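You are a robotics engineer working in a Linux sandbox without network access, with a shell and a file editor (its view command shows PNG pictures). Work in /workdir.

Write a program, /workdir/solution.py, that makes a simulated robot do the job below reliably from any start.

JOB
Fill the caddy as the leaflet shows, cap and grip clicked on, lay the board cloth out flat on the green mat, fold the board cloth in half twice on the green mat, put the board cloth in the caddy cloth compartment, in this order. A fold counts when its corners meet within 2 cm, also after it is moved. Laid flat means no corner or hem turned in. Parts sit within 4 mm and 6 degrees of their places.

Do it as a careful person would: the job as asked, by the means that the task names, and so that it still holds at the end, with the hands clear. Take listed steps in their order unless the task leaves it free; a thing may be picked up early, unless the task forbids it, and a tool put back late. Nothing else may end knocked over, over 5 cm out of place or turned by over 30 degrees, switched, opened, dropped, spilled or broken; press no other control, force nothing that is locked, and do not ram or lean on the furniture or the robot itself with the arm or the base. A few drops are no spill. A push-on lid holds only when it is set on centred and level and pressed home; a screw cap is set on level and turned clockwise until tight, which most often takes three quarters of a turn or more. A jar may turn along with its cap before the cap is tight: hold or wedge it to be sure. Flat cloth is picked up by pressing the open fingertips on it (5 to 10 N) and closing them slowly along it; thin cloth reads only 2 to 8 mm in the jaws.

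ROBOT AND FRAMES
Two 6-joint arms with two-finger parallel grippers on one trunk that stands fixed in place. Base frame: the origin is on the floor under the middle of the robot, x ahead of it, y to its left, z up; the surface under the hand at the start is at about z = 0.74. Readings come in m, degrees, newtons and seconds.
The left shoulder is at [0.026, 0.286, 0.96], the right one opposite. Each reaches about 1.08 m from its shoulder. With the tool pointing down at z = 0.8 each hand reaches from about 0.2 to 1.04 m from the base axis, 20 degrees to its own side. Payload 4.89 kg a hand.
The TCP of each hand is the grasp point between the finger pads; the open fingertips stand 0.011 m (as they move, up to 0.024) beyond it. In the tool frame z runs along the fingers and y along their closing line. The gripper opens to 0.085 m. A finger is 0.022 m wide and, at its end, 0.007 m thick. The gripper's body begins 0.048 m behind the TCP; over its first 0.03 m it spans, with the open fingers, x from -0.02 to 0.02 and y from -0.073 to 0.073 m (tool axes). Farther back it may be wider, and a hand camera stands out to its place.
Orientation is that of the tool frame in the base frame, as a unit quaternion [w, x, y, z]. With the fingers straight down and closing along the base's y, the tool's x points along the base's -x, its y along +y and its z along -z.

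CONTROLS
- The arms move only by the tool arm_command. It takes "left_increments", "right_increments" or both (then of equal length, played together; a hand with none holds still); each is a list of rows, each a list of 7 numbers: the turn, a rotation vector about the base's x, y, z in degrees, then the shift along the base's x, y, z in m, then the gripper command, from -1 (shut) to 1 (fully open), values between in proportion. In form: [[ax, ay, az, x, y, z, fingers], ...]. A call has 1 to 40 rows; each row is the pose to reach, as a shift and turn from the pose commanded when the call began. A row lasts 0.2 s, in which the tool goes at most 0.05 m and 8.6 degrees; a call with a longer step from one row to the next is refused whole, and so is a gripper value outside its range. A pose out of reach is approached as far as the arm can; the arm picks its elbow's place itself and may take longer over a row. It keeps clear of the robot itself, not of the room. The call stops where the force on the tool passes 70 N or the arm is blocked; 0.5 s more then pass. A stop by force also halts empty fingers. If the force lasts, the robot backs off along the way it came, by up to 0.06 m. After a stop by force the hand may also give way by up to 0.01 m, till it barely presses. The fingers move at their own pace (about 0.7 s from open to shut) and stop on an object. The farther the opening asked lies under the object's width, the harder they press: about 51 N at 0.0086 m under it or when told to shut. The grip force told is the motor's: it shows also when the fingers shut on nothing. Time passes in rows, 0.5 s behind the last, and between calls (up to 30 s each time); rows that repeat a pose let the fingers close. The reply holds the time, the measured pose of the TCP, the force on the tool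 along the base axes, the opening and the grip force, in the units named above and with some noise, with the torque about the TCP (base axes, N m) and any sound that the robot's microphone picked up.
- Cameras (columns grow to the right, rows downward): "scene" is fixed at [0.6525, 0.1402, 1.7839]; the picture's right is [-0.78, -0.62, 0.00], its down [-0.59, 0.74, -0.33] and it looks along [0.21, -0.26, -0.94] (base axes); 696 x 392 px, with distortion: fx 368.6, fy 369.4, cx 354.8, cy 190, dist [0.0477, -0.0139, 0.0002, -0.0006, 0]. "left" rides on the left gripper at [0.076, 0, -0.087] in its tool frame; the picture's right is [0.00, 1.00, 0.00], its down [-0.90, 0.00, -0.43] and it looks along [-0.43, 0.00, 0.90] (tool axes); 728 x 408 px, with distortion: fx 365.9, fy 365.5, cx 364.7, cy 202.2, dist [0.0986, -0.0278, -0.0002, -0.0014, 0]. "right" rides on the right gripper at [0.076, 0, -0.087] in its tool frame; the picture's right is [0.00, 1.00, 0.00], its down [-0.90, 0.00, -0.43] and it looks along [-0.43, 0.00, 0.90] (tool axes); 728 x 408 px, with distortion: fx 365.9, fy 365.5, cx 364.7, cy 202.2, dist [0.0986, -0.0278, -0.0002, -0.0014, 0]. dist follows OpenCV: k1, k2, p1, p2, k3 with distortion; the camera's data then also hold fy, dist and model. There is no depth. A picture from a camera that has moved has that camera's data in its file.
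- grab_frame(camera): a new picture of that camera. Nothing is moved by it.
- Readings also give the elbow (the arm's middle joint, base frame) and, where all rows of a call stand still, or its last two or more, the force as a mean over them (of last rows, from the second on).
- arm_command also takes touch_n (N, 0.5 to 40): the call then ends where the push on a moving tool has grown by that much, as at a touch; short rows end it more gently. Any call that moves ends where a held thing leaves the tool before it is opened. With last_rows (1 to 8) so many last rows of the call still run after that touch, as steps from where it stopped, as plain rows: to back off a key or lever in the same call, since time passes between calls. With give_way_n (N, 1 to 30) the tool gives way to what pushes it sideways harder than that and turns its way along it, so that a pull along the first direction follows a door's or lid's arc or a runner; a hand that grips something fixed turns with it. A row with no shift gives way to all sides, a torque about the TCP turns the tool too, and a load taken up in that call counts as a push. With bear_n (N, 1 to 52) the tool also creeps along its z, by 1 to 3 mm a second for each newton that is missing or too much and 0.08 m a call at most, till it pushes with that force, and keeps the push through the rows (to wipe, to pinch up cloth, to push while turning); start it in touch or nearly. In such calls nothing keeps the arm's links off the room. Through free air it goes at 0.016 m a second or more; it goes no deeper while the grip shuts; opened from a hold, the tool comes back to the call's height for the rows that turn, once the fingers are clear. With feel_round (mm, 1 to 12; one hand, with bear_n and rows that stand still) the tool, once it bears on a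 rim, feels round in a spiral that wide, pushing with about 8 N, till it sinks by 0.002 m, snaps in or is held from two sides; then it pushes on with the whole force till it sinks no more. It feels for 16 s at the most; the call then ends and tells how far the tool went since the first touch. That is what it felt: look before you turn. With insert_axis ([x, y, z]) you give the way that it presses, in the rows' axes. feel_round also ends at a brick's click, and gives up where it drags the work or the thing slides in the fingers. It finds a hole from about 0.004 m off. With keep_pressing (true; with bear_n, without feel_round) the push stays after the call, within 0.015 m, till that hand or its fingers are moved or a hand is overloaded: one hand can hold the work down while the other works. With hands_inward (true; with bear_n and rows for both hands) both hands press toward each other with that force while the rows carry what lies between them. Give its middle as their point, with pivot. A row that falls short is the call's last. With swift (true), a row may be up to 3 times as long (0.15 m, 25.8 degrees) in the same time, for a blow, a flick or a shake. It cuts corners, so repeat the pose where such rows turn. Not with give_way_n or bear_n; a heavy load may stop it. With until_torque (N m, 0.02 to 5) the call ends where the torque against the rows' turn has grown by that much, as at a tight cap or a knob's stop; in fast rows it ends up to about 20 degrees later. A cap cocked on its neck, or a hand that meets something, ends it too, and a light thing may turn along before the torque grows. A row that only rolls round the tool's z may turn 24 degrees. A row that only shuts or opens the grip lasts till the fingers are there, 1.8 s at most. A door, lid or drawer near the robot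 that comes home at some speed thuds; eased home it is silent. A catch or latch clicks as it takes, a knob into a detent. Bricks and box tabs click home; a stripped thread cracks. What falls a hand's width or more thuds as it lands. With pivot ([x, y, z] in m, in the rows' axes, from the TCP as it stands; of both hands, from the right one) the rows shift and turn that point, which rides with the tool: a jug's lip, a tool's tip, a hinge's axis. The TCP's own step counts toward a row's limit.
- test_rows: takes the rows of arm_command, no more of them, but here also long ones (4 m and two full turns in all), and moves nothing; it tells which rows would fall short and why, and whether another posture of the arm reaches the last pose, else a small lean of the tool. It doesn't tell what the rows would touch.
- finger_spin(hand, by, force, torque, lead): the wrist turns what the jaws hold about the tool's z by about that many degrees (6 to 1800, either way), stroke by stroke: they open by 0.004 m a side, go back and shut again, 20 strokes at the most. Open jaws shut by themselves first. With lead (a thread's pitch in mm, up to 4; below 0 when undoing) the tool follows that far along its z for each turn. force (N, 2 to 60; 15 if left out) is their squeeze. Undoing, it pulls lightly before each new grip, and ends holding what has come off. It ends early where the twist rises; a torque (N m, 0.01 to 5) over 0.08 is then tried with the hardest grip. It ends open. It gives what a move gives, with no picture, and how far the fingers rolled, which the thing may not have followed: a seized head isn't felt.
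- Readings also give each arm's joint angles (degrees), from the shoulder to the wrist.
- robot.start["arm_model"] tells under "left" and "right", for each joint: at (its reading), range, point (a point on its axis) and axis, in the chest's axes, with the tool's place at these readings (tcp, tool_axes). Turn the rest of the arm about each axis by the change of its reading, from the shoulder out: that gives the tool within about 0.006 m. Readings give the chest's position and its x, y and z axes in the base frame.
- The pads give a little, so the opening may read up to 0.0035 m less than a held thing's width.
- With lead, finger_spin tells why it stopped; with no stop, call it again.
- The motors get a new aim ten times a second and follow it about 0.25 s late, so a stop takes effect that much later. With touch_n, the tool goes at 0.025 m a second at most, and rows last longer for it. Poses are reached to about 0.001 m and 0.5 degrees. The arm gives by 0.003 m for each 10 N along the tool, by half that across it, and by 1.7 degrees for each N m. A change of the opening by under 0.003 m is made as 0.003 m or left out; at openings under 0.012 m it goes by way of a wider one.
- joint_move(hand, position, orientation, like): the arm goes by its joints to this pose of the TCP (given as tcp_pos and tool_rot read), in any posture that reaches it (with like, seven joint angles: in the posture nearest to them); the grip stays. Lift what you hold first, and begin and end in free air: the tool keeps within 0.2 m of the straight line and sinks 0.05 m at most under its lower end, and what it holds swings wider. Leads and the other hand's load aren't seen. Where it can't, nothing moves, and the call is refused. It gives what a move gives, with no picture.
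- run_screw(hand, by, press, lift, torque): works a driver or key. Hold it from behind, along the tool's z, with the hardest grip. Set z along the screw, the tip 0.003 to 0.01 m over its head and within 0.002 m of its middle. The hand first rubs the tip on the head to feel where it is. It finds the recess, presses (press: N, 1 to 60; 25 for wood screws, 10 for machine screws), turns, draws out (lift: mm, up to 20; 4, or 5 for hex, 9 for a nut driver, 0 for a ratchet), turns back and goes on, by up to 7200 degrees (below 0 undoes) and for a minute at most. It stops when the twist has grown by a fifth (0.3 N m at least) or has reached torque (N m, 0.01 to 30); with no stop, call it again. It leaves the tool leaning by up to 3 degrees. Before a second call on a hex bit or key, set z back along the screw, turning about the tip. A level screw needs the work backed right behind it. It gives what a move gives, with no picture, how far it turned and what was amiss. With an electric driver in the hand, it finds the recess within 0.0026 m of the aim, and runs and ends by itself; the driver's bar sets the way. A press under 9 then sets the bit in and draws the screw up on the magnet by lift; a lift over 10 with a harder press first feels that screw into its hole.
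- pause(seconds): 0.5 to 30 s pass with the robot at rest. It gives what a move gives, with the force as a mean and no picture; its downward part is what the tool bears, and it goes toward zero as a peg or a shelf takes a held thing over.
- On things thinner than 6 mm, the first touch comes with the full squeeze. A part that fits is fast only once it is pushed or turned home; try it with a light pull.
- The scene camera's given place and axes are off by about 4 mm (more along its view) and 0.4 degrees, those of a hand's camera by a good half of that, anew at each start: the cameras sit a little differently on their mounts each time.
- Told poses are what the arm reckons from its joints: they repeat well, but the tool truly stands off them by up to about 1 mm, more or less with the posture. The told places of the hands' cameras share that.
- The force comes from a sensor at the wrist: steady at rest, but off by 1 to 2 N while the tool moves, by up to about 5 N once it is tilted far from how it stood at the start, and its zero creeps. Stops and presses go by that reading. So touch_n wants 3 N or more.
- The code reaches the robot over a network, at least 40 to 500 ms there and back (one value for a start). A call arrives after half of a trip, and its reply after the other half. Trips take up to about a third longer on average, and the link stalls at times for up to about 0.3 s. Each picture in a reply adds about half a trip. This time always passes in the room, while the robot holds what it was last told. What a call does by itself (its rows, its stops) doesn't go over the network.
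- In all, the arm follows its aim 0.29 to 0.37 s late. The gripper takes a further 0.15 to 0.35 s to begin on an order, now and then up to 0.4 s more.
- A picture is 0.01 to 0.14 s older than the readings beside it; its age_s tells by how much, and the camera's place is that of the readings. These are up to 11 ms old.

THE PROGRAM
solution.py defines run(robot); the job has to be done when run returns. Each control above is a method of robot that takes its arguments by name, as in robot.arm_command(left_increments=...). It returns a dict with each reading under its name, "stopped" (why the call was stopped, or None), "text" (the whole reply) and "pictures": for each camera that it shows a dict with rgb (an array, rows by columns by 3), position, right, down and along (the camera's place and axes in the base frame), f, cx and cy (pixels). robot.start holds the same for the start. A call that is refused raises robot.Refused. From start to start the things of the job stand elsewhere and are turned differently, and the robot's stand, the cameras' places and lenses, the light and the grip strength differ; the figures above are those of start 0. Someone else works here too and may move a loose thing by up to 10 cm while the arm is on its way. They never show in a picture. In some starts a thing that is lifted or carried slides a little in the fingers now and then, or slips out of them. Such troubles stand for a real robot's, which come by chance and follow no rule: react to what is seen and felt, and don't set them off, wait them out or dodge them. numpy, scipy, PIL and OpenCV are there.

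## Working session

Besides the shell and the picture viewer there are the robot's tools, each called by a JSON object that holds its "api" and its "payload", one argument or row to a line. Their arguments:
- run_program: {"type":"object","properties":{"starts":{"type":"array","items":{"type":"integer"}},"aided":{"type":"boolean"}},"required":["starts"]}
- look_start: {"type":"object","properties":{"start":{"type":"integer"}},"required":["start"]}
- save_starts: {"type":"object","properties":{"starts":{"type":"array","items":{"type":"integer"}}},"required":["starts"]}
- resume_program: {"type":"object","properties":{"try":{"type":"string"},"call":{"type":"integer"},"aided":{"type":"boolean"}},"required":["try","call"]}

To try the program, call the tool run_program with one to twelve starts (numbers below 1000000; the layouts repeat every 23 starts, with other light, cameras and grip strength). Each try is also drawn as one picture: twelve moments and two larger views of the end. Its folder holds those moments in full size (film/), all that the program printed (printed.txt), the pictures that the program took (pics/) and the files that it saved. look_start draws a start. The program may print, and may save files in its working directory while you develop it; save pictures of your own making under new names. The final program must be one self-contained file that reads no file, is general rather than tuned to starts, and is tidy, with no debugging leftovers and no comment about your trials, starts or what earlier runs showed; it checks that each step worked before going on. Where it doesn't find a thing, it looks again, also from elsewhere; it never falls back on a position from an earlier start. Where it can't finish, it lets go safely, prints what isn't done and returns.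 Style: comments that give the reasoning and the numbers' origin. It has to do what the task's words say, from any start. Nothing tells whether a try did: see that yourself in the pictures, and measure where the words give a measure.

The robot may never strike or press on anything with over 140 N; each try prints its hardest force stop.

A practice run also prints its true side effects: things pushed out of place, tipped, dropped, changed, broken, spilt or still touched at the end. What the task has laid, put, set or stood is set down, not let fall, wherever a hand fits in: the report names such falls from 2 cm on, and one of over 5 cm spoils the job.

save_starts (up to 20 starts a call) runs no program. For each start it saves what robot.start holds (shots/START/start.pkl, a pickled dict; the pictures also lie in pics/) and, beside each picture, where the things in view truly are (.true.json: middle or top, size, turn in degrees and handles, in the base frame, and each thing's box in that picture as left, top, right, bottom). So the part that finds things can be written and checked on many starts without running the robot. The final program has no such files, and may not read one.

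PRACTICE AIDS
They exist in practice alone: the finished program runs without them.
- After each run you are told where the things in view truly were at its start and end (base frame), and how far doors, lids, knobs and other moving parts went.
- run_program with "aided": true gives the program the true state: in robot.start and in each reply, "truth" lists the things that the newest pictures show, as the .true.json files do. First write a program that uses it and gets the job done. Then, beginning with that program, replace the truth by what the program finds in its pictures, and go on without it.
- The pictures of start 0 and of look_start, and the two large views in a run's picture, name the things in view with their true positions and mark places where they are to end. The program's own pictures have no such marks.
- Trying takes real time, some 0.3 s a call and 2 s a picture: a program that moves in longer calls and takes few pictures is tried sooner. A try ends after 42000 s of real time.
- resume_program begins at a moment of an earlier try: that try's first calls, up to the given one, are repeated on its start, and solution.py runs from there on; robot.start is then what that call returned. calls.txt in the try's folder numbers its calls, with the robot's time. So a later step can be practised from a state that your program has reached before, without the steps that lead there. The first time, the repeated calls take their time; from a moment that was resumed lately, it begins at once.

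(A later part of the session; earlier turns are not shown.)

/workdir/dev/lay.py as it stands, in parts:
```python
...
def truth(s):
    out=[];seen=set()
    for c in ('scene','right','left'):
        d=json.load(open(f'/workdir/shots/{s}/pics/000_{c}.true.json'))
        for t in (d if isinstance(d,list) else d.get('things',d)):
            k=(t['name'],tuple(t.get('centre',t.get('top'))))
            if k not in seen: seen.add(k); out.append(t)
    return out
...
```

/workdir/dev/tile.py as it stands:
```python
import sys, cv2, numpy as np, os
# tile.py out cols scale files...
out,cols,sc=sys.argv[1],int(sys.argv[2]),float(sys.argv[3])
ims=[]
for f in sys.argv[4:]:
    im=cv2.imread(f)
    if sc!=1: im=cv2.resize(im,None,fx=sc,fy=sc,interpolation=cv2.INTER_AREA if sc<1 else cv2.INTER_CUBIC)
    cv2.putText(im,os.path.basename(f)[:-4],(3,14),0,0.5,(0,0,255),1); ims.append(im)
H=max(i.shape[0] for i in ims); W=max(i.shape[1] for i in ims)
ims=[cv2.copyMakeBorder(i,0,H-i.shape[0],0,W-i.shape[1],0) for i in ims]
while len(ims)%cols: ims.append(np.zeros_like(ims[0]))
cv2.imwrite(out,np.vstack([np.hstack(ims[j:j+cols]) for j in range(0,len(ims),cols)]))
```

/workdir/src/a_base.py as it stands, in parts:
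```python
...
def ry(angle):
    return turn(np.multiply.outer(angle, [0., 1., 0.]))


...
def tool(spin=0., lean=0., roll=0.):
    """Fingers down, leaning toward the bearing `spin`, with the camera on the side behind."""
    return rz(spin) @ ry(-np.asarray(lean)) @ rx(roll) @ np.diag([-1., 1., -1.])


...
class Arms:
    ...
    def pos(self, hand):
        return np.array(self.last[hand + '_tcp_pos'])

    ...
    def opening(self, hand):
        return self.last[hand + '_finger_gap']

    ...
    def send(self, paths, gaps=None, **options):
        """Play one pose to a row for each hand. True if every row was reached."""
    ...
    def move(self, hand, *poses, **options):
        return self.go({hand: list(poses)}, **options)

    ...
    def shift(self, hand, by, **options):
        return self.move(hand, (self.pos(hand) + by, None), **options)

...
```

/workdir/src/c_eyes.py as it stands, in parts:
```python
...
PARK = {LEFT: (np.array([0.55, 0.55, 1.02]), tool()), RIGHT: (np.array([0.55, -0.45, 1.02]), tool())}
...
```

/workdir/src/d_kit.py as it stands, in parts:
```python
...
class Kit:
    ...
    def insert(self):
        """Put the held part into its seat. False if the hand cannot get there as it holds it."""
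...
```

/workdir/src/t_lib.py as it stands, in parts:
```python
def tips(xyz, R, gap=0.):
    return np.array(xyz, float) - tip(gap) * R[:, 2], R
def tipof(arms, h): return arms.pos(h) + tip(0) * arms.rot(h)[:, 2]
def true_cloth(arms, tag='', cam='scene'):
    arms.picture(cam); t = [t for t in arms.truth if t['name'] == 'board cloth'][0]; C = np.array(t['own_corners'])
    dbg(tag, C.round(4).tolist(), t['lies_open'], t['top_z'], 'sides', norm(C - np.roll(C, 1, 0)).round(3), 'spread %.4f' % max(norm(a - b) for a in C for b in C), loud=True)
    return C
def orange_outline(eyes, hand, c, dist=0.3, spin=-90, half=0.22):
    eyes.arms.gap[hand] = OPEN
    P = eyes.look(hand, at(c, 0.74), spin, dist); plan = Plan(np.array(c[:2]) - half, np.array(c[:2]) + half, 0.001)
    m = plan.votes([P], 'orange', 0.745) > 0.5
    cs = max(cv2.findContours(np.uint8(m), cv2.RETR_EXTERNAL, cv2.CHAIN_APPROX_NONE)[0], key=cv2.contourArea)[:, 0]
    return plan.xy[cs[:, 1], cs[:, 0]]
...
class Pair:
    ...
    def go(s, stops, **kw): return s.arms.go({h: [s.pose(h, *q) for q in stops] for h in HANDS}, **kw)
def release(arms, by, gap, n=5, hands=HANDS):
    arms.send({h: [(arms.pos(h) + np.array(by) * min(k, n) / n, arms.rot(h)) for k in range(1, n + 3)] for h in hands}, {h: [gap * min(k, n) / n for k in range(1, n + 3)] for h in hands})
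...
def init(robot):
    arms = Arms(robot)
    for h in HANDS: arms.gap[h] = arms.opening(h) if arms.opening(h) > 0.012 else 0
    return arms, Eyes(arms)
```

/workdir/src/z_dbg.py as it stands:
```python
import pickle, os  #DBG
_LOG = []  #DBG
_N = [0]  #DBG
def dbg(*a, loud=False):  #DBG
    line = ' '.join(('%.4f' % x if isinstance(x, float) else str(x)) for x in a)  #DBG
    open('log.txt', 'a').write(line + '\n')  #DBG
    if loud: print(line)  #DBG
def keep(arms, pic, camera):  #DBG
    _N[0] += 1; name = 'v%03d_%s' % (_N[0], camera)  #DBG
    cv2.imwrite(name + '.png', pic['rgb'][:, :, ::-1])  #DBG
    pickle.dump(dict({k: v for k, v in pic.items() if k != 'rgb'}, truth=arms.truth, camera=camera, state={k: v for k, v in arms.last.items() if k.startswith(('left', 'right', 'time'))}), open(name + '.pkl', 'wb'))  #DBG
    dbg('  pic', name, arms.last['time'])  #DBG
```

{"api": "resume_program", "payload": {
  "try": "052_start9",
  "call": 106,
  "aided": true
}}

```text
start 9: the program ran to its end; ended at 393 s after 31 calls; force stops 0; side effects: none; picture: runs/066_start9/film.png
truly, at the start (base frame, m): kit caddy middle [0.881, -0.304, 0.758], turned -89.0 degrees; kit pen middle [0.945, -0.528, 0.812], turned -90.0 degrees; kit pen middle [0.945, -0.436, 0.812], turned -90.0 degrees; kit pen middle [0.945, -0.574, 0.812], turned -90.0 degrees; kit pen middle [0.945, -0.482, 0.812], turned -90.0 degrees; cleaner bottle middle [0.956, -0.623, 0.798], turned 35.0 degrees; eraser pad middle [0.653, -0.49, 0.751], turned -156.0 degrees; spray cap middle [1.027, -0.49, 0.755], turned 69.0 degrees; eraser grip middle [0.789, -0.506, 0.751], turned -138.0 degrees; board cloth middle [0.882, 0.263, 0.758], its own corners [[0.772, 0.229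, 0.742], [0.879, 0.228, 0.741], [0.927, 0.386, 0.745], [0.921, 0.161, 0.743]], 30% lying open; green mat top [0.835, 0.008, 0.742], turned -90.0 degrees; caddy cloth compartment top [0.829, -0.305, 0.744], turned -89.0 degrees
truly, at the end (base frame, m): kit caddy middle [0.757, -0.299, 0.758], turned -92.0 degrees; kit pen middle [0.945, -0.528, 0.812], turned -90.0 degrees; kit pen middle [0.945, -0.436, 0.812], turned -90.0 degrees; kit pen middle [0.945, -0.574, 0.812], turned -90.0 degrees; kit pen middle [0.945, -0.482, 0.812], turned -90.0 degrees; cleaner bottle middle [0.956, -0.623, 0.798], turned 35.0 degrees; eraser pad middle [0.653, -0.49, 0.751], turned -156.0 degrees; spray cap middle [1.027, -0.49, 0.755], turned 69.0 degrees; eraser grip middle [0.789, -0.506, 0.751], turned -138.0 degrees; board cloth middle [0.695, -0.296, 0.748], its own corners [[0.775, -0.227, 0.748], [0.769, -0.232, 0.745], [0.762, -0.229, 0.745], [0.753, -0.221, 0.747]], 28% lying open; green mat top [0.835, 0.008, 0.742], turned -90.0 degrees; caddy cloth compartment top [0.705, -0.298, 0.744], turned -92.0 degrees
0.0132 [0.7249 0.0096 0.7428]
scooped [[0.849, 0.084, 0.743], [0.849, 0.076, 0.744], [0.844, 0.078, 0.743], [0.84, 0.076, 0.748]] 0.2500 0.7620 sides [0.013 0.008 0.005 0.007] spread 0.0130
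tilted [[0.849, 0.084, 0.744], [0.848, 0.076, 0.743], [0.844, 0.078, 0.743], [0.833, 0.074, 0.749]] 0.2700 0.7670 sides [0.02  0.008 0.004 0.013] spread 0.0195
0.0084 [0.06 3.11 2.09]
pinched [[0.849, 0.084, 0.744], [0.848, 0.076, 0.744], [0.844, 0.078, 0.743], [0.83, 0.073, 0.749]] 0.2700 0.7690 sides [0.023 0.008 0.005 0.016] spread 0.0225
pulled [[0.712, 0.078, 0.745], [0.711, 0.071, 0.743], [0.707, 0.072, 0.743], [0.691, 0.066, 0.749]] 0.2700 0.7690 sides [0.025 0.007 0.004 0.018] spread 0.0245
0.5550000000000002 0.007500000000000201 [ 0.555 -0.071] [0.71  0.086]
edge [[0.712, 0.078, 0.745], [0.712, 0.071, 0.743], [0.707, 0.072, 0.743], [0.691, 0.066, 0.75]] 0.2700 0.7650 sides [0.025 0.007 0.005 0.018] spread 0.0247
[(0.0044, array([0.08, 3.96, 3.36])), (0.004, array([-5.08, -3.6 ,  2.55]))]
faces [[0.711, 0.077, 0.745], [0.71, 0.071, 0.743], [0.706, 0.072, 0.743], [0.687, 0.072, 0.748]] 0.2700 0.7650 sides [0.025 0.006 0.004 0.02 ] spread 0.0247
hang [[0.693, 0.074, 0.786], [0.679, 0.067, 0.785], [0.67, 0.073, 0.795], [0.695, 0.076, 0.812]] 0.0700 0.9430 sides [0.026 0.016 0.015 0.03 ] spread 0.0326
wall [[0.805, -0.228, 0.755], [0.795, -0.235, 0.755], [0.79, -0.231, 0.762], [0.809, -0.223, 0.783]] 0.0600 0.9100 sides [0.029 0.012 0.009 0.029] spread 0.0335
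down [[0.775, -0.227, 0.748], [0.769, -0.232, 0.745], [0.762, -0.229, 0.745], [0.751, -0.221, 0.747]] 0.2500 0.7820 sides [0.025 0.008 0.008 0.014] spread 0.0248
stowed [[0.775, -0.227, 0.748], [0.769, -0.232, 0.745], [0.762, -0.229, 0.745], [0.753, -0.221, 0.747]] 0.2800 0.7650 sides [0.023 0.008 0.008 0.012] spread 0.0228
```

```bash
cd /workdir; d=$(ls -d runs/* | tail -1); grep '!' $d/log.txt | cut -c1-200; python3 dev/tile.py dev/a.png 3 0.6 $(ls $d/v0*.png | grep -v scene)
```

```text
(no output)
```

View /workdir/dev/a.png

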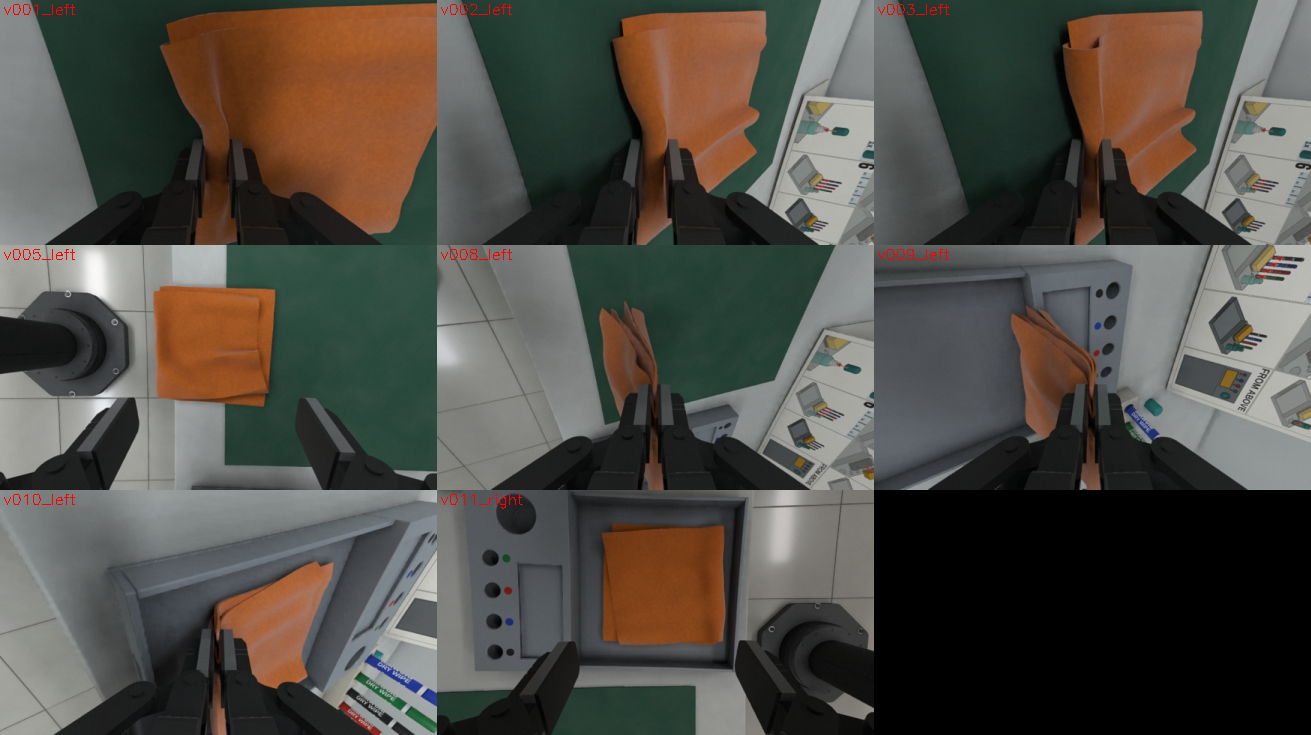

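```bash
cd /workdir; cat > src/t_f.py <<'EOF'
def spine(O):
    y = (O[:, 1].max() + O[:, 1].min()) / 2
    return O[abs(O[:, 1] - y) < 0.02, 0].min(), y
def run(robot):
    arms, eyes = init(robot); L, H = HANDS
    x, y = 0.696, -0.049; G = 0.04; inside = 0.028; T = 5; R = ry(-T) @ tool(90)
    arms.gap[H] = G; xm = x + inside - G / 2
    arms.go({L: [PARK[L], PARK[L]], H: [tips([xm, -0.2, 0.9], R, G), tips([xm, y, 0.85], R, G)]})
    arms.move(H, tips([xm, y, 0.76], R, G), hold=1); arms.move(H, tips([xm, y, 0.735], R, G), touch_n=4)
    n = 7
    arms.send({H: [(arms.pos(H) + [(G + 0.004) / 2 * min(k, n) / n, 0, 0], R) for k in range(1, n + 3)]}, {H: [G * (1 - min(k, n) / n) for k in range(1, n + 3)]}, bear_n=8, insert_axis=[0, 0, -1])
    print(arms.opening(H), tipof(arms, H)); true_cloth(arms, 'pinched', H)
    p = arms.pos(H); arms.move(H, (p + [0, 0, 0.004], R), (p + [0.55 - x, -0.13, 0.002], R), step=0.012, hold=1); true_cloth(arms, 'pulled', H)
    release(arms, [-0.015, 0, 0], 0.04, hands=[H]); arms.shift(H, [0, 0, 0.1])
    O = orange_outline(eyes, H, [0.64, -0.12], 0.3, 90); x, y = spine(O); print(x, y, O.min(0), O.max(0)); true_cloth(arms, 'edge')
EOF
dev/build.sh a_base.py z_dbg.py b_things.py c_see.py c_eyes.py t_lib.py t_f.py; sed -i 's/-0.13, 0.002/-0.11, 0.002/' src/t_f.py; dev/build.sh a_base.py z_dbg.py b_things.py c_see.py c_eyes.py t_lib.py t_f.py
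```

```text
983 ../solution.py
983 ../solution.py
```

{"api": "resume_program", "payload": {
  "try": "052_start9",
  "call": 106,
  "aided": true
}}

```text
start 9: the program ran to its end; ended at 327 s after 12 calls; force stops 0; side effects: none; picture: runs/067_start9/film.png
truly, at the start (base frame, m): kit caddy middle [0.881, -0.304, 0.758], turned -89.0 degrees; kit pen middle [0.945, -0.528, 0.812], turned -90.0 degrees; kit pen middle [0.945, -0.436, 0.812], turned -90.0 degrees; kit pen middle [0.945, -0.574, 0.812], turned -90.0 degrees; kit pen middle [0.945, -0.482, 0.812], turned -90.0 degrees; cleaner bottle middle [0.956, -0.623, 0.798], turned 35.0 degrees; eraser pad middle [0.653, -0.49, 0.751], turned -156.0 degrees; spray cap middle [1.027, -0.49, 0.755], turned 69.0 degrees; eraser grip middle [0.789, -0.506, 0.751], turned -138.0 degrees; board cloth middle [0.882, 0.263, 0.758], its own corners [[0.772, 0.229, 0.742], [0.879, 0.228, 0.741], [0.927, 0.386, 0.745], [0.921, 0.161, 0.743]], 30% lying open; green mat top [0.835, 0.008, 0.742], turned -90.0 degrees; caddy cloth compartment top [0.829, -0.305, 0.744], turned -89.0 degrees
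truly, at the end (base frame, m): kit caddy middle [0.757, -0.299, 0.758], turned -92.0 degrees; kit pen middle [0.945, -0.528, 0.812], turned -90.0 degrees; kit pen middle [0.945, -0.436, 0.812], turned -90.0 degrees; kit pen middle [0.945, -0.574, 0.812], turned -90.0 degrees; kit pen middle [0.945, -0.482, 0.812], turned -90.0 degrees; cleaner bottle middle [0.956, -0.623, 0.798], turned 35.0 degrees; eraser pad middle [0.653, -0.49, 0.751], turned -156.0 degrees; spray cap middle [1.027, -0.49, 0.755], turned 69.0 degrees; eraser grip middle [0.789, -0.506, 0.751], turned -138.0 degrees; board cloth middle [0.635, -0.094, 0.744], its own corners [[0.701, -0.016, 0.745], [0.701, -0.02, 0.743], [0.697, -0.017, 0.743], [0.695, -0.025, 0.749]], 26% lying open; green mat top [0.835, 0.008, 0.742], turned -90.0 degrees; caddy cloth compartment top [0.705, -0.298, 0.744], turned -92.0 degrees
0.0064 [ 0.7253 -0.0485  0.7443]
pinched [[0.849, 0.083, 0.743], [0.849, 0.076, 0.744], [0.844, 0.078, 0.743], [0.842, 0.075, 0.748]] 0.2400 0.7670 sides [0.012 0.007 0.005 0.006] spread 0.0117
pulled [[0.702, -0.016, 0.745], [0.701, -0.02, 0.743], [0.697, -0.017, 0.743], [0.695, -0.025, 0.749]] 0.2500 0.7630 sides [0.012 0.005 0.005 0.01 ] spread 0.0121
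0.5580000000000002 -0.10049999999999976 [ 0.555 -0.181] [ 0.713 -0.02 ]
edge [[0.701, -0.016, 0.745], [0.701, -0.02, 0.743], [0.697, -0.017, 0.743], [0.695, -0.025, 0.749]] 0.2600 0.7580 sides [0.012 0.004 0.005 0.01 ] spread 0.0115
```

```bash
cd /workdir; d=$(ls -d runs/* | tail -1); grep '!' $d/log.txt | cut -c1-200; python3 dev/tile.py dev/a.png 3 0.6 $(ls $d/v0*.png | grep -v scene)
```

```text
(no output)
```

View /workdir/dev/a.png

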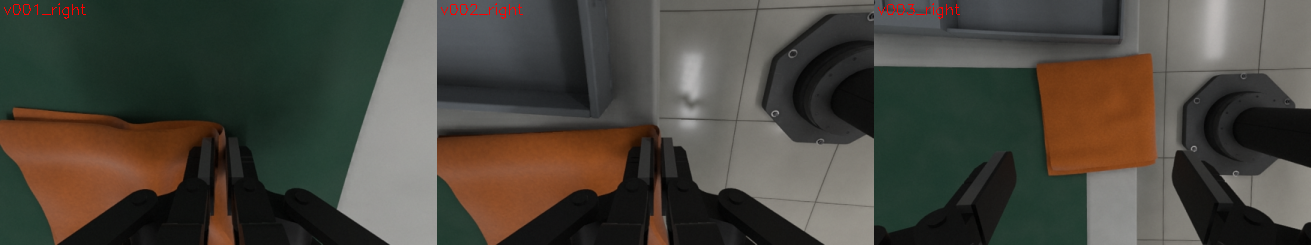

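```bash
cd /workdir; cp src/t_f.py dev/t_carry_corner.py; cp runs/065_start9/solution.py dev/sol065.py; grep -n "def \|^class " dev/core.py; awk '/def outline/{f=1} f' dev/core.py | head -70 | cut -c1-200; cat dev/cl.py | cut -c1-220
```

```text
8:def unit(v):
10:def turn(rv): return Rotation.from_rotvec(rv, degrees=True).as_matrix()
11:def turn_of(R): return Rotation.from_matrix(R).as_rotvec(degrees=True)
12:def rz(a): return turn([0, 0, a])
13:def tool(spin=0., pitch=0., roll=0.):
15:def at(xy, z): return np.array([xy[0], xy[1], z], float)
16:def bearing(v): return np.degrees(np.arctan2(v[1], v[0]))
17:def heading(a): return np.array([np.cos(np.radians(a)), np.sin(np.radians(a))])
18:def wrap(a, period=360): return (a + period / 2) % period - period / 2
19:def wrist(hand, p, z):
24:def posture(hand, p, R):
30:def rolled(hand, p, z, roll):
33:def tip(gap): return 0.0245 - 0.0568 + np.sqrt(0.057 ** 2 - (gap / 2 - 0.005) ** 2)
34:def project(p, X):
40:def top(p, z, x0, x1, y0, y1, res):
46:class Bot:
47:    def __init__(s, robot):
50:    def pos(s, h): return np.array(s.last[h + '_tcp_pos'])
51:    def rot(s, h): w, x, y, z = s.last[h + '_tool_rot']; return Rotation.from_quat([x, y, z, w]).as_matrix()
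52:    def opening(s, h): return s.last[h + '_finger_gap']
53:    def force(s, h): return np.array(s.last.get(h + '_mean force', s.last[h + '_force']))
54:    def send(s, poses, gaps=None, **kw):
75:    def go(s, step=0.045, hold=0, ease=False, **kw):
96:    def grip(s, n=1, hold=0, **kw):
99:    def grab(s, c, name=None):
105:    def thing(s, name): return [t for t in s.truth if t['name'] == name][0]
106:    def view(s, h, target, dist, spin=0, pitch=-25.5):
def lean_for(h, p, spin, lim=0.808):
    best=None
    for sp in (spin, spin+180):
        for pitch in sorted(range(-45,46,5),key=abs):
            R=tool(sp,pitch); st,roll=posture(h,p,R)
            if st<lim and abs(roll)<170:
                c=abs(pitch)+abs(roll)*0.05
                if best is None or c<best[0]: best=(c,R)
                break
    return best[1] if best else None
def pinch(b, pts, gap=0.05, Rs=None, n=3, bear=7, high=0.86):
    # pts: hand -> (xy, spin)
    Rs=Rs or {h:lean_for(h,at(q,0.79),sp) for h,(q,sp) in pts.items()}
    for h in pts: b.gap[h]=gap
    tcp=lambda h,z: at(pts[h][0],z)-tip(gap)*Rs[h][:,2]
    b.go(**{h:[(tcp(h,high),Rs[h]),(tcp(h,0.76),Rs[h])] for h in pts})
    for h in pts:
        b.go(**{h:(tcp(h,0.735),Rs[h])},touch_n=4)
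        r=b.grip(**{h:0},n=n,hold=2,bear_n=bear,insert_axis=[0,0,-1])
        print('pinched',h,b.pos(h),'pitch',np.degrees(np.arccos(-Rs[h][2,2])).round(),b.opening(h),b.force(h),r['time'])
    return all(b.opening(h)>0.001 for h in pts)
def cloth(b,cam='scene',name=None):
    b.grab(cam,name); cl=b.thing('board cloth'); C=np.array(cl['own_corners'])
    print('  cloth',name,C.tolist(),cl['lies_open'],cl['top_z'],'sides',np.linalg.norm(C-np.roll(C,1,0),axis=1).round(3))
    return np.array(cl['centre']),C
def shove_caddy(b,y0):
    t=b.thing('kit caddy'); c=np.array(t['centre'][:2]); a=t['yaw']; M=rz(a)[:2,:2]
    ext=abs(M[1,0])*0.105+abs(M[1,1])*0.156
    need=c[1]+ext-(y0-0.2)
    if need<=0: return
    opts=[(c+M@np.array(l),a+s) for l,s in [((0.1025,0.0),90),((-0.1025,0.0),90),((0,-0.1535),0)]]
    q,sp=min(opts,key=lambda o:np.linalg.norm(o[0]-BASE['right'][:2]))
    R=lean_for('right',at(q,0.8),sp); b.gap['right']=0.03
    b.go(right=[(at(q,0.95),R),(at(q,0.777),R)]); b.grip(right=0,hold=2); print('wall',b.opening('right'),b.force('right'))
    d=np.array([min(0,0.77-c[0]),-need,0])
    b.go(right=(b.pos('right')+d,None),step=0.02); print('slid',b.force('right'),b.last['right_wrist_torque'])
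    b.grip(right=0.03); b.go(right=(b.pos('right')+[0,0,0.2],None))
def orange(rgb):
    f=cv2.GaussianBlur(rgb.astype(np.float32),(0,0),0.8); r,g,b=f[...,0],f[...,1],f[...,2]
    return ((r-g)>0.13*(r+g+b)+3)&(g>b)
class Top:
    def __init__(s,p,c,half=0.3,z=0.743,res=0.001):
        s.x1,s.y1,s.res=c[0]+half,c[1]+half,res
        s.rgb=top(p,z,c[0]-half,s.x1,c[1]-half,s.y1,res)
    def xy(s,cr): cr=np.asarray(cr,float); return np.stack([s.x1-cr[...,1]*s.res,s.y1-cr[...,0]*s.res],-1)
    def px(s,xy): xy=np.asarray(xy,float); return np.stack([(s.y1-xy[...,1])/s.res,(s.x1-xy[...,0])/s.res],-1)
def outline(T):
    m=cv2.morphologyEx(orange(T.rgb).astype(np.uint8),cv2.MORPH_CLOSE,np.ones((3,3)))
    c=max(cv2.findContours(m,cv2.RETR_EXTERNAL,cv2.CHAIN_APPROX_NONE)[0],key=cv2.contourArea)
    T.mask=np.zeros_like(m); cv2.drawContours(T.mask,[c],-1,1,-1); T.area=T.mask.sum()*T.res**2
    P=T.xy(c[:,0]); P=(np.roll(P,1,0)+P+np.roll(P,-1,0))/3
    if np.sum(P[:,0]*np.roll(P[:,1],-1)-P[:,1]*np.roll(P[:,0],-1))<0: P=P[::-1]
    s=np.r_[0,np.cumsum(np.linalg.norm(np.roll(P,-1,0)-P,axis=1))]; t=np.arange(0,s[-1],0.001)
    P=np.vstack([P,P[:1]]); T.P=P=np.stack([np.interp(t,s,P[:,0]),np.interp(t,s,P[:,1])],1)
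    a,b_=np.roll(P,22,0)-P,np.roll(P,-22,0)-P
    ang=np.degrees(np.arctan2(b_[:,0]*a[:,1]-b_[:,1]*a[:,0],(a*b_).sum(1)))%360
    out=[]
    for i in np.argsort(ang):
        if ang[i]>150: break
        if ang[i]>ang[np.arange(i-15,i+16)%len(P)].min(): continue
        u=unit(P[(i-28)%len(P)]-P[(i-5)%len(P)]); v=unit(P[(i+28)%len(P)]-P[(i+5)%len(P)])
        out.append(dict(p=P[i],i=i,angle=float(ang[i]),into=unit(unit(a[i])+unit(b_[i])),u=u,v=v))
    T.corners=out
    return T
def look_cloth(b,h,c,name,hgt=0.42):
    best=None
    for sp in range(-160,161,20):
        for pitch in (-25,-15,-5):
            p,R=b.view(h,at(c,0.74),hgt,sp,pitch); st,roll=posture(h,p,R)
            if st<0.80 and abs(roll)<165:
                cost=(pitch+25)*3+abs(roll)*0.1
                if best is None or cost<best[0]: best=(cost,p,R)
    b.gap[h]=0.085
    b.go(**{h:[(at(b.pos(h),max(b.pos(h)[2],0.88)),None),best[1:]]},hold=1)
    p=b.grab(h,name); T=outline(Top(p,c))
    im=T.rgb[:,:,::-1].copy(); cl=b.thing('board cloth'); T.C=np.array(cl['own_corners'])
    for k,q in enumerate(T.px(T.C[:,:2])): cv2.circle(im,tuple(map(int,q)),3,(255,0,0),-1); cv2.putText(im,str(k),(int(q[0])+4,int(q[1])),0,0.5,(255,0,0),1)
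    for k in T.corners: q=T.px(k['p']-0.02*k['into']); cv2.putText(im,'%d'%k['angle'],(int(q[0])-10,int(q[1])+4),0,0.45,(0,0,0),1)
    cv2.putText(im,'%s area %.4f open %.2f'%(name,T.area,cl['lies_open']),(5,585),0,0.6,(0,0,255),2)
    cv2.imwrite('t_%02d_%s.png'%(len(b.P)-1,name),im)
    print('  ',name,'area %.4f'%T.area,'open',cl['lies_open'],'top',cl['top_z'],'sides',np.linalg.norm(T.C-np.roll(T.C,1,0),axis=1).round(3))
    return T
PARK={'left':([0.55,0.55,1.02],tool()),'right':([0.55,-0.45,1.02],tool())}
def radial(h,p,lean):
    a=bearing((p-BASE[h])[:2])-SIDE[h]*8
    return tool(a,lean)
def tips(p,R,gap=0.0): return (np.array(p)-tip(gap)*R[:,2],R)
def tipof(b,h): return b.pos(h)+tip(0)*b.rot(h)[:,2]
def stretch(b,fmax=4):
    L,Rr='left','right'; d=unit(at(b.pos(L)-b.pos(Rr),0))
    b.go(**{h:(b.pos(h),None) for h in BASE},hold=2); f0=(b.force(Rr)-b.force(L))@d; log=[]
    for k in range(22):
        b.go(**{h:(b.pos(h)-SIDE[h]*0.004*d,None) for h in BASE},hold=2)
        w=np.linalg.norm(tipof(b,L)-tipof(b,Rr)); f=((b.force(Rr)-b.force(L))@d-f0)/2; log.append((round(w,3),round(f,1)))
        if f>fmax or w>0.3: break
    print('stretch',np.array(log[-3:]).tolist(),b.opening(L),b.opening(Rr))
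    return w-0.006
def heap_pick(b,T):
    k=min(T.corners,key=lambda k:np.linalg.norm(k['p']-T.C[2,:2]))
    k2=min(T.corners,key=lambda k:np.linalg.norm(k['p']-T.C[3,:2]))
    pinch(b,{'left':(k['p']+0.03*k['into'],bearing(k['into']))},gap=0.045,Rs={'left':tool(np.clip(bearing(k['into']),-160,160))})
    q=k2['p']+0.03*k2['into']
    for dev in (0,15,-15,30,-30,45,-45,60,-60,90):
        R=lean_for('right',at(q,0.80),bearing(k2['into'])+dev)
        if R is not None: break
    pinch(b,{'right':(q,0)},gap=0.045,Rs={'right':R})
def press(b,pts,Rs,gap=0.0,high=0.80,n=4):
    for h in pts: b.gap[h]=gap
    tcp=lambda h,z: at(pts[h],z)-tip(gap)*Rs[h][:,2]
    b.go(**{h:[(tcp(h,high),Rs[h]),(tcp(h,0.755),Rs[h])] for h in pts})
    for h in pts: b.go(**{h:(tcp(h,0.735),Rs[h])},touch_n=n)
    print('pressed',[(h,tipof(b,h).round(4).tolist(),b.force(h).tolist()) for h in pts])
def pinch2(b,pts,Rs,gap=0.04,bear=7,n=4,high=0.82):
    for h in pts: b.gap[h]=gap
    tcp=lambda h,z: at(pts[h],z)-tip(gap)*Rs[h][:,2]
    b.go(**{h:[(tcp(h,high),Rs[h]),(tcp(h,0.756),Rs[h])] for h in pts})
    for h in pts: b.go(**{h:(tcp(h,0.735),Rs[h])},touch_n=4)
    b.grip(**{h:0 for h in pts},n=n,hold=2,bear_n=bear,insert_axis=[0,0,-1])
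    print('pinched',[(h,tipof(b,h).round(4).tolist(),np.round(pts[h],4).tolist(),b.opening(h)) for h in pts])
def edge_pinch(b,pts,inward,Rs,take=0.028,gap=0.04,n=8,bear=8,tilt=3):
    # pts: points on the edge; inward: unit xy
    m=at(inward,0); ax=np.cross(m,UP); Rs={h:turn(ax*tilt)@R for h,R in Rs.items()}
    for h in pts: b.gap[h]=gap
    tcp=lambda h,z: at(pts[h],z)+m*(take-gap/2)-tip(gap)*Rs[h][:,2]
    b.go(**{h:[(tcp(h,0.80),Rs[h]),(tcp(h,0.756),Rs[h])] for h in pts})
    for h in pts: b.go(**{h:(tcp(h,0.735),Rs[h])},touch_n=4)
    f=[min(k,n)/n for k in range(1,n+3)]
    b.send({h:[(b.pos(h)+m*gap/2*t*0.9,Rs[h]) for t in f] for h in pts},{h:[gap*(1-t) for t in f] for h in pts},bear_n=bear,insert_axis=[0,0,-1])
    print('edge pinched',[(h,tipof(b,h).round(4).tolist(),b.opening(h)) for h in pts])
def side_view(b,h,target,name,spin=0,pitch=55,dist=0.2):
    b.gap[h]=0.085
    b.go(**{h:b.view(h,target,dist,spin,pitch)}); return cloth(b,h,name)
```

```bash
cd /workdir; cat dev/e8.py dev/e9.py | cut -c1-240; cat dev/lay.py; python3 - <<'EOF'
import sys; sys.path.insert(0,'dev')
from lay import truth
import numpy as np
for s in range(23):
    T=truth(s)
    T=T if isinstance(T,list) else list(T.values())
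    c=[t for t in T if t['name']=='board cloth'][0]; m=[t for t in T if t['name']=='green mat'][0]
    print(s, round(m['top'][1],3) if 'top' in m else m, np.array(c['own_corners'])[:,:2].round(2).tolist())
EOF
```

```text
def first_lay(b,y0):
    L,Rr='left','right'
    b.go(**{h:(b.pos(h)+[0,0,0.06],None) for h in BASE},step=0.03)
    w=np.linalg.norm(tipof(b,L)-tipof(b,Rr))
    b.go(**{h:([0.66,y0-SIDE[h]*min(w,0.17)/2,1.08],tool(SIDE[h]*60,10)) for h in BASE},step=0.035)
    w=stretch(b)
    pose=lambda h,x,z,s,lean: tips([x,y0-SIDE[h]*w/2,z],tool(SIDE[h]*s,lean))
    b.go(**{h:[pose(h,0.66,1.0,60,10),pose(h,0.68,0.96,60,10),pose(h,0.80,0.82,50,15),pose(h,0.88,0.77,45,20),pose(h,0.95,0.752,45,30)] for h in BASE},step=0.025,hold=1)
    b.grip(left=0.05,right=0.05,n=3)
    b.go(**{h:(b.pos(h)+[-0.03,0,0.12],None) for h in BASE})
def hem_lay(b,T,y0,gap,inset):
    L,Rr='left','right'
    C=T.C[:,:2]; i=np.argsort(C[:,0])[:2]; i=i[np.argsort(-C[i,1])]
    pts={};Rs={}
    for h,j in zip((L,Rr),i):
        k=min(T.corners,key=lambda k:np.linalg.norm(k['p']-C[j]))
        hem,side=(k['v'],k['u']) if h==L else (k['u'],k['v'])
        n=np.array([-hem[1],hem[0]]); n*=np.sign(n@side)
        q=k['p']+hem*0.018+n*(inset+gap/2)
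        a=bearing(hem); print(h,'corner',k['p'],C[j],round(k['angle']),'hem',a.round())
        pts[h]=(q,a); Rs[h]=tool(a,15)
    pinch(b,pts,gap=gap,Rs=Rs)
    b.go(**{h:(b.pos(h)+[0,0,0.06],None) for h in BASE},step=0.03)
    w=np.linalg.norm(tipof(b,L)-tipof(b,Rr))
    pose=lambda h,x,z,lean,tilt=0: tips([x,y0-SIDE[h]*w/2,z],turn([0,-tilt,0])@tool(SIDE[h]*90,lean))
    b.go(**{h:pose(h,0.76,1.06,15) for h in BASE},step=0.035)
    w=stretch(b); cloth(b,'scene','hang')
    b.go(**{h:[pose(h,0.985,1.05,15,45)] for h in BASE},step=0.03,hold=3,ease=True)
    b.go(**{h:[pose(h,0.975,0.98,15,45),pose(h,0.86,0.83,15,25),pose(h,0.75,0.765,15,10),pose(h,0.70,0.75,15,0)] for h in BASE},step=0.025,hold=1)
    cloth(b,'scene','low')
    for h in BASE:
        b.go(**{h:(b.pos(h)-[0,0,0.015],None)},touch_n=3)
        b.grip(**{h:gap},n=3,bear_n=3,insert_axis=[0,0,-1])
    b.go(**{h:(b.pos(h)+[0,0,0.12],None) for h in BASE})
def run(robot):
    b=Bot(robot)
    y0=b.thing('green mat')['top'][1]
    c=np.array(b.thing('board cloth')['centre'])
    shove_caddy(b,y0)
    b.go(right=PARK['right'])
    T=look_cloth(b,'left',c,'heap',0.36)
    heap_pick(b,T); first_lay(b,y0)
    b.go(right=PARK['right'])
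    T=look_cloth(b,'left',[0.80,y0],'laid')
    hem_lay(b,T,y0,0.04,0.008)
    b.go(right=PARK['right'])
    T=look_cloth(b,'left',[0.80,y0],'laid2')
def run(robot):
    b=Bot(robot); y0=0.008
    w=0.259
    pose=lambda h,x,z,lean,tilt=0: tips([x,y0-SIDE[h]*w/2,z],turn([0,-tilt,0])@tool(SIDE[h]*90,lean))
    b.go(**{h:[pose(h,0.995,1.05,15,45)] for h in BASE},step=0.03,hold=3,ease=True)
    b.go(**{h:[pose(h,0.99,0.98,15,45),pose(h,0.88,0.84,15,20),pose(h,0.78,0.79,15,-15),pose(h,0.732,0.77,10,-30),pose(h,0.732,0.756,5,-30),pose(h,0.736,0.748,0,0)] for h in BASE},step=0.025,hold=1)
    b.go(**{h:pose(h,0.736,0.7425,0,0) for h in BASE},hold=2); print(b.force('left'),b.force('right'),tipof(b,'left'),tipof(b,'right'))
    n=6
    b.send({h:[(b.pos(h)+[-0.035*min(k,n)/n,0,-0.002-0.003*(min(k,n)/n)**2],b.rot(h)) for k in range(1,n+3)] for h in BASE},{h:[0.045*min(k,n)/n for k in range(1,n+3)] for h in BASE})
    print(b.force('left'),b.force('right'),b.opening('left'))
    cloth(b,'right','open')
    b.go(**{h:(b.pos(h)+[0.0,0,0.12],None) for h in BASE})
    c,C=cloth(b)
    mid={'left':(C[1]+C[2])[:2]/2+[0,-0.02],'right':(C[0]+C[3])[:2]/2+[0,0.02]}
    b.go(right=PARK['right'])
    T=look_cloth(b,'left',[0.80,y0],'flat')
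    b.go(left=([0.8,0.14,0.9],tool(-90)),right=([0.8,-0.14,0.9],tool(90)))
    pinch2(b,mid,{h:tool(SIDE[h]*90,10) for h in BASE})
    w=np.linalg.norm(tipof(b,'left')-tipof(b,'right')); yc=(tipof(b,'left')+tipof(b,'right'))[1]/2
    pose=lambda h,x,z,tilt=0: tips([x,yc-SIDE[h]*w/2,z],turn([0,-tilt,0])@tool(SIDE[h]*90,10))
    b.go(**{h:pose(h,0.87,0.90) for h in BASE},step=0.02,hold=2)
    cloth(b,'right','hang')
    b.go(**{h:[pose(h,0.87,0.885,10),pose(h,0.80,0.825,20),pose(h,0.73,0.77,40),pose(h,0.70,0.753,45)] for h in BASE},step=0.02,hold=1)
    b.grip(left=0.025,right=0.025,n=2)
    b.go(**{h:[(b.pos(h)-0.04*b.rot(h)[:,2],None),(b.pos(h)+[-0.03,0,0.12],None)] for h in BASE})
    b.go(right=PARK['right'])
    T=look_cloth(b,'left',[0.80,y0],'fold1'); print(T.C.tolist())
import json,numpy as np,cv2,glob
def truth(s):
    out=[];seen=set()
    for c in ('scene','right','left'):
        d=json.load(open(f'/workdir/shots/{s}/pics/000_{c}.true.json'))
        for t in (d if isinstance(d,list) else d.get('things',d)):
            k=(t['name'],tuple(t.get('centre',t.get('top'))))
            if k not in seen: seen.add(k); out.append(t)
    return out
if __name__=='__main__':
    S=330; ims=[]
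    for s in range(23):
        T=truth(s); im=np.full((260,360,3),235,np.uint8)
        px=lambda p:(int((0.42-p[1])*S*0.95),int((1.33-p[0])*S*0.95))
        for r in (0.92,1.03):
            for by in (-0.42,0.42): cv2.circle(im,px((0.06,by)),int(r*S*0.95),(200,200,255) if by<0 else (255,200,200),1)
        cv2.line(im,px((0.585,1)),px((0.585,-1)),(0,0,0),1)
        col={'green mat':(90,150,70),'kit caddy':(140,140,140),'eraser pad':(0,0,0),'eraser grip':(0,200,240),'cleaner bottle':(160,150,0),'spray cap':(255,100,0),'kit pen':(0,0,255),'caddy cloth compartment':(190,190,190)}
        for n in ('green mat','kit caddy','caddy cloth compartment','eraser pad','eraser grip','cleaner bottle','spray cap','kit pen'):
            for t in T:
                if t['name']!=n: continue
                c=np.array(t.get('centre',t.get('top'))[:2]); a=np.radians(t['yaw']); M=np.array([[np.cos(a),-np.sin(a)],[np.sin(a),np.cos(a)]]); h=np.array(t['size'][:2])/2
                if n in('cleaner bottle','spray cap','kit pen'): cv2.circle(im,px(c),int(h[0]*S),col[n],-1)
                else: cv2.fillPoly(im,[np.array([px(c+M@(h*q)) for q in [(1,1),(1,-1),(-1,-1),(-1,1)]])],col[n])
        for t in T:
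            if t['name']=='board cloth': cv2.fillPoly(im,[np.array([px(q) for q in t['corners']])],(30,120,240))
        cv2.putText(im,str(s),(5,20),0,0.7,(0,0,0),2); cv2.rectangle(im,(0,0),(359,259),(0,0,0),1); ims.append(im)
        g=lambda n:[t for t in T if t['name']==n]
        print(s,*[(n[-4:],g(n)[0].get('centre',g(n)[0].get('top'))[:2],g(n)[0]['yaw']) if g(n) else None for n in ('green mat','kit caddy','eraser pad','eraser grip')],*[g(n)[0]['centre'][:2] if g(n) else None for n in ('cleaner bottle','spray cap')])
    ims+= [ims[0]*0]*2
    cv2.imwrite('/workdir/dev/a.png',np.vstack([np.hstack(ims[j:j+5]) for j in range(0,25,5)]))
0 0.058 [[0.68, 0.29], [0.78, 0.32], [0.88, 0.41], [0.74, 0.26]]
1 0.108 [[0.71, 0.34], [0.81, 0.37], [0.87, 0.5], [0.81, 0.34]]
2 0.108 [[0.76, 0.32], [0.87, 0.33], [0.95, 0.45], [0.87, 0.29]]
3 0.208 [[0.77, 0.4], [0.87, 0.41], [0.98, 0.52], [0.86, 0.36]]
4 0.108 [[0.77, 0.24], [0.81, 0.32], [0.84, 0.48], [0.82, 0.28]]
5 0.008 [[0.73, 0.12], [0.83, 0.18], [0.89, 0.31], [0.85, 0.12]]
6 0.108 [[0.77, 0.25], [0.81, 0.33], [0.83, 0.48], [0.88, 0.27]]
7 0.108 [[0.68, 0.31], [0.78, 0.32], [0.88, 0.45], [0.79, 0.27]]
8 0.058 [[0.76, 0.17], [0.85, 0.23], [0.9, 0.36], [0.85, 0.18]]
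9 0.008 [[0.77, 0.23], [0.88, 0.23], [0.93, 0.39], [0.92, 0.16]]
10 0.108 [[0.75, 0.32], [0.84, 0.33], [0.99, 0.4], [0.86, 0.27]]
11 0.108 [[0.74, 0.26], [0.84, 0.3], [0.88, 0.4], [0.85, 0.23]]
12 0.058 [[0.74, 0.22], [0.84, 0.24], [0.94, 0.36], [0.85, 0.17]]
13 0.108 [[0.75, 0.25], [0.85, 0.29], [0.88, 0.4], [0.87, 0.23]]
14 0.108 [[0.68, 0.3], [0.77, 0.32], [0.86, 0.42], [0.78, 0.24]]
15 0.108 [[0.79, 0.22], [0.85, 0.29], [0.88, 0.43], [0.85, 0.23]]
16 0.108 [[0.76, 0.33], [0.87, 0.32], [0.96, 0.45], [0.86, 0.28]]
17 0.058 [[0.78, 0.17], [0.84, 0.24], [0.87, 0.37], [0.87, 0.18]]
18 0.108 [[0.78, 0.24], [0.82, 0.33], [0.87, 0.46], [0.84, 0.27]]
19 0.108 [[0.73, 0.32], [0.84, 0.36], [0.92, 0.47], [0.84, 0.31]]
20 0.108 [[0.77, 0.29], [0.86, 0.36], [0.85, 0.51], [0.88, 0.32]]
21 0.058 [[0.74, 0.26], [0.88, 0.27], [0.9, 0.38], [0.88, 0.18]]
22 0.108 [[0.74, 0.31], [0.82, 0.4], [0.82, 0.55], [0.84, 0.34]]
```

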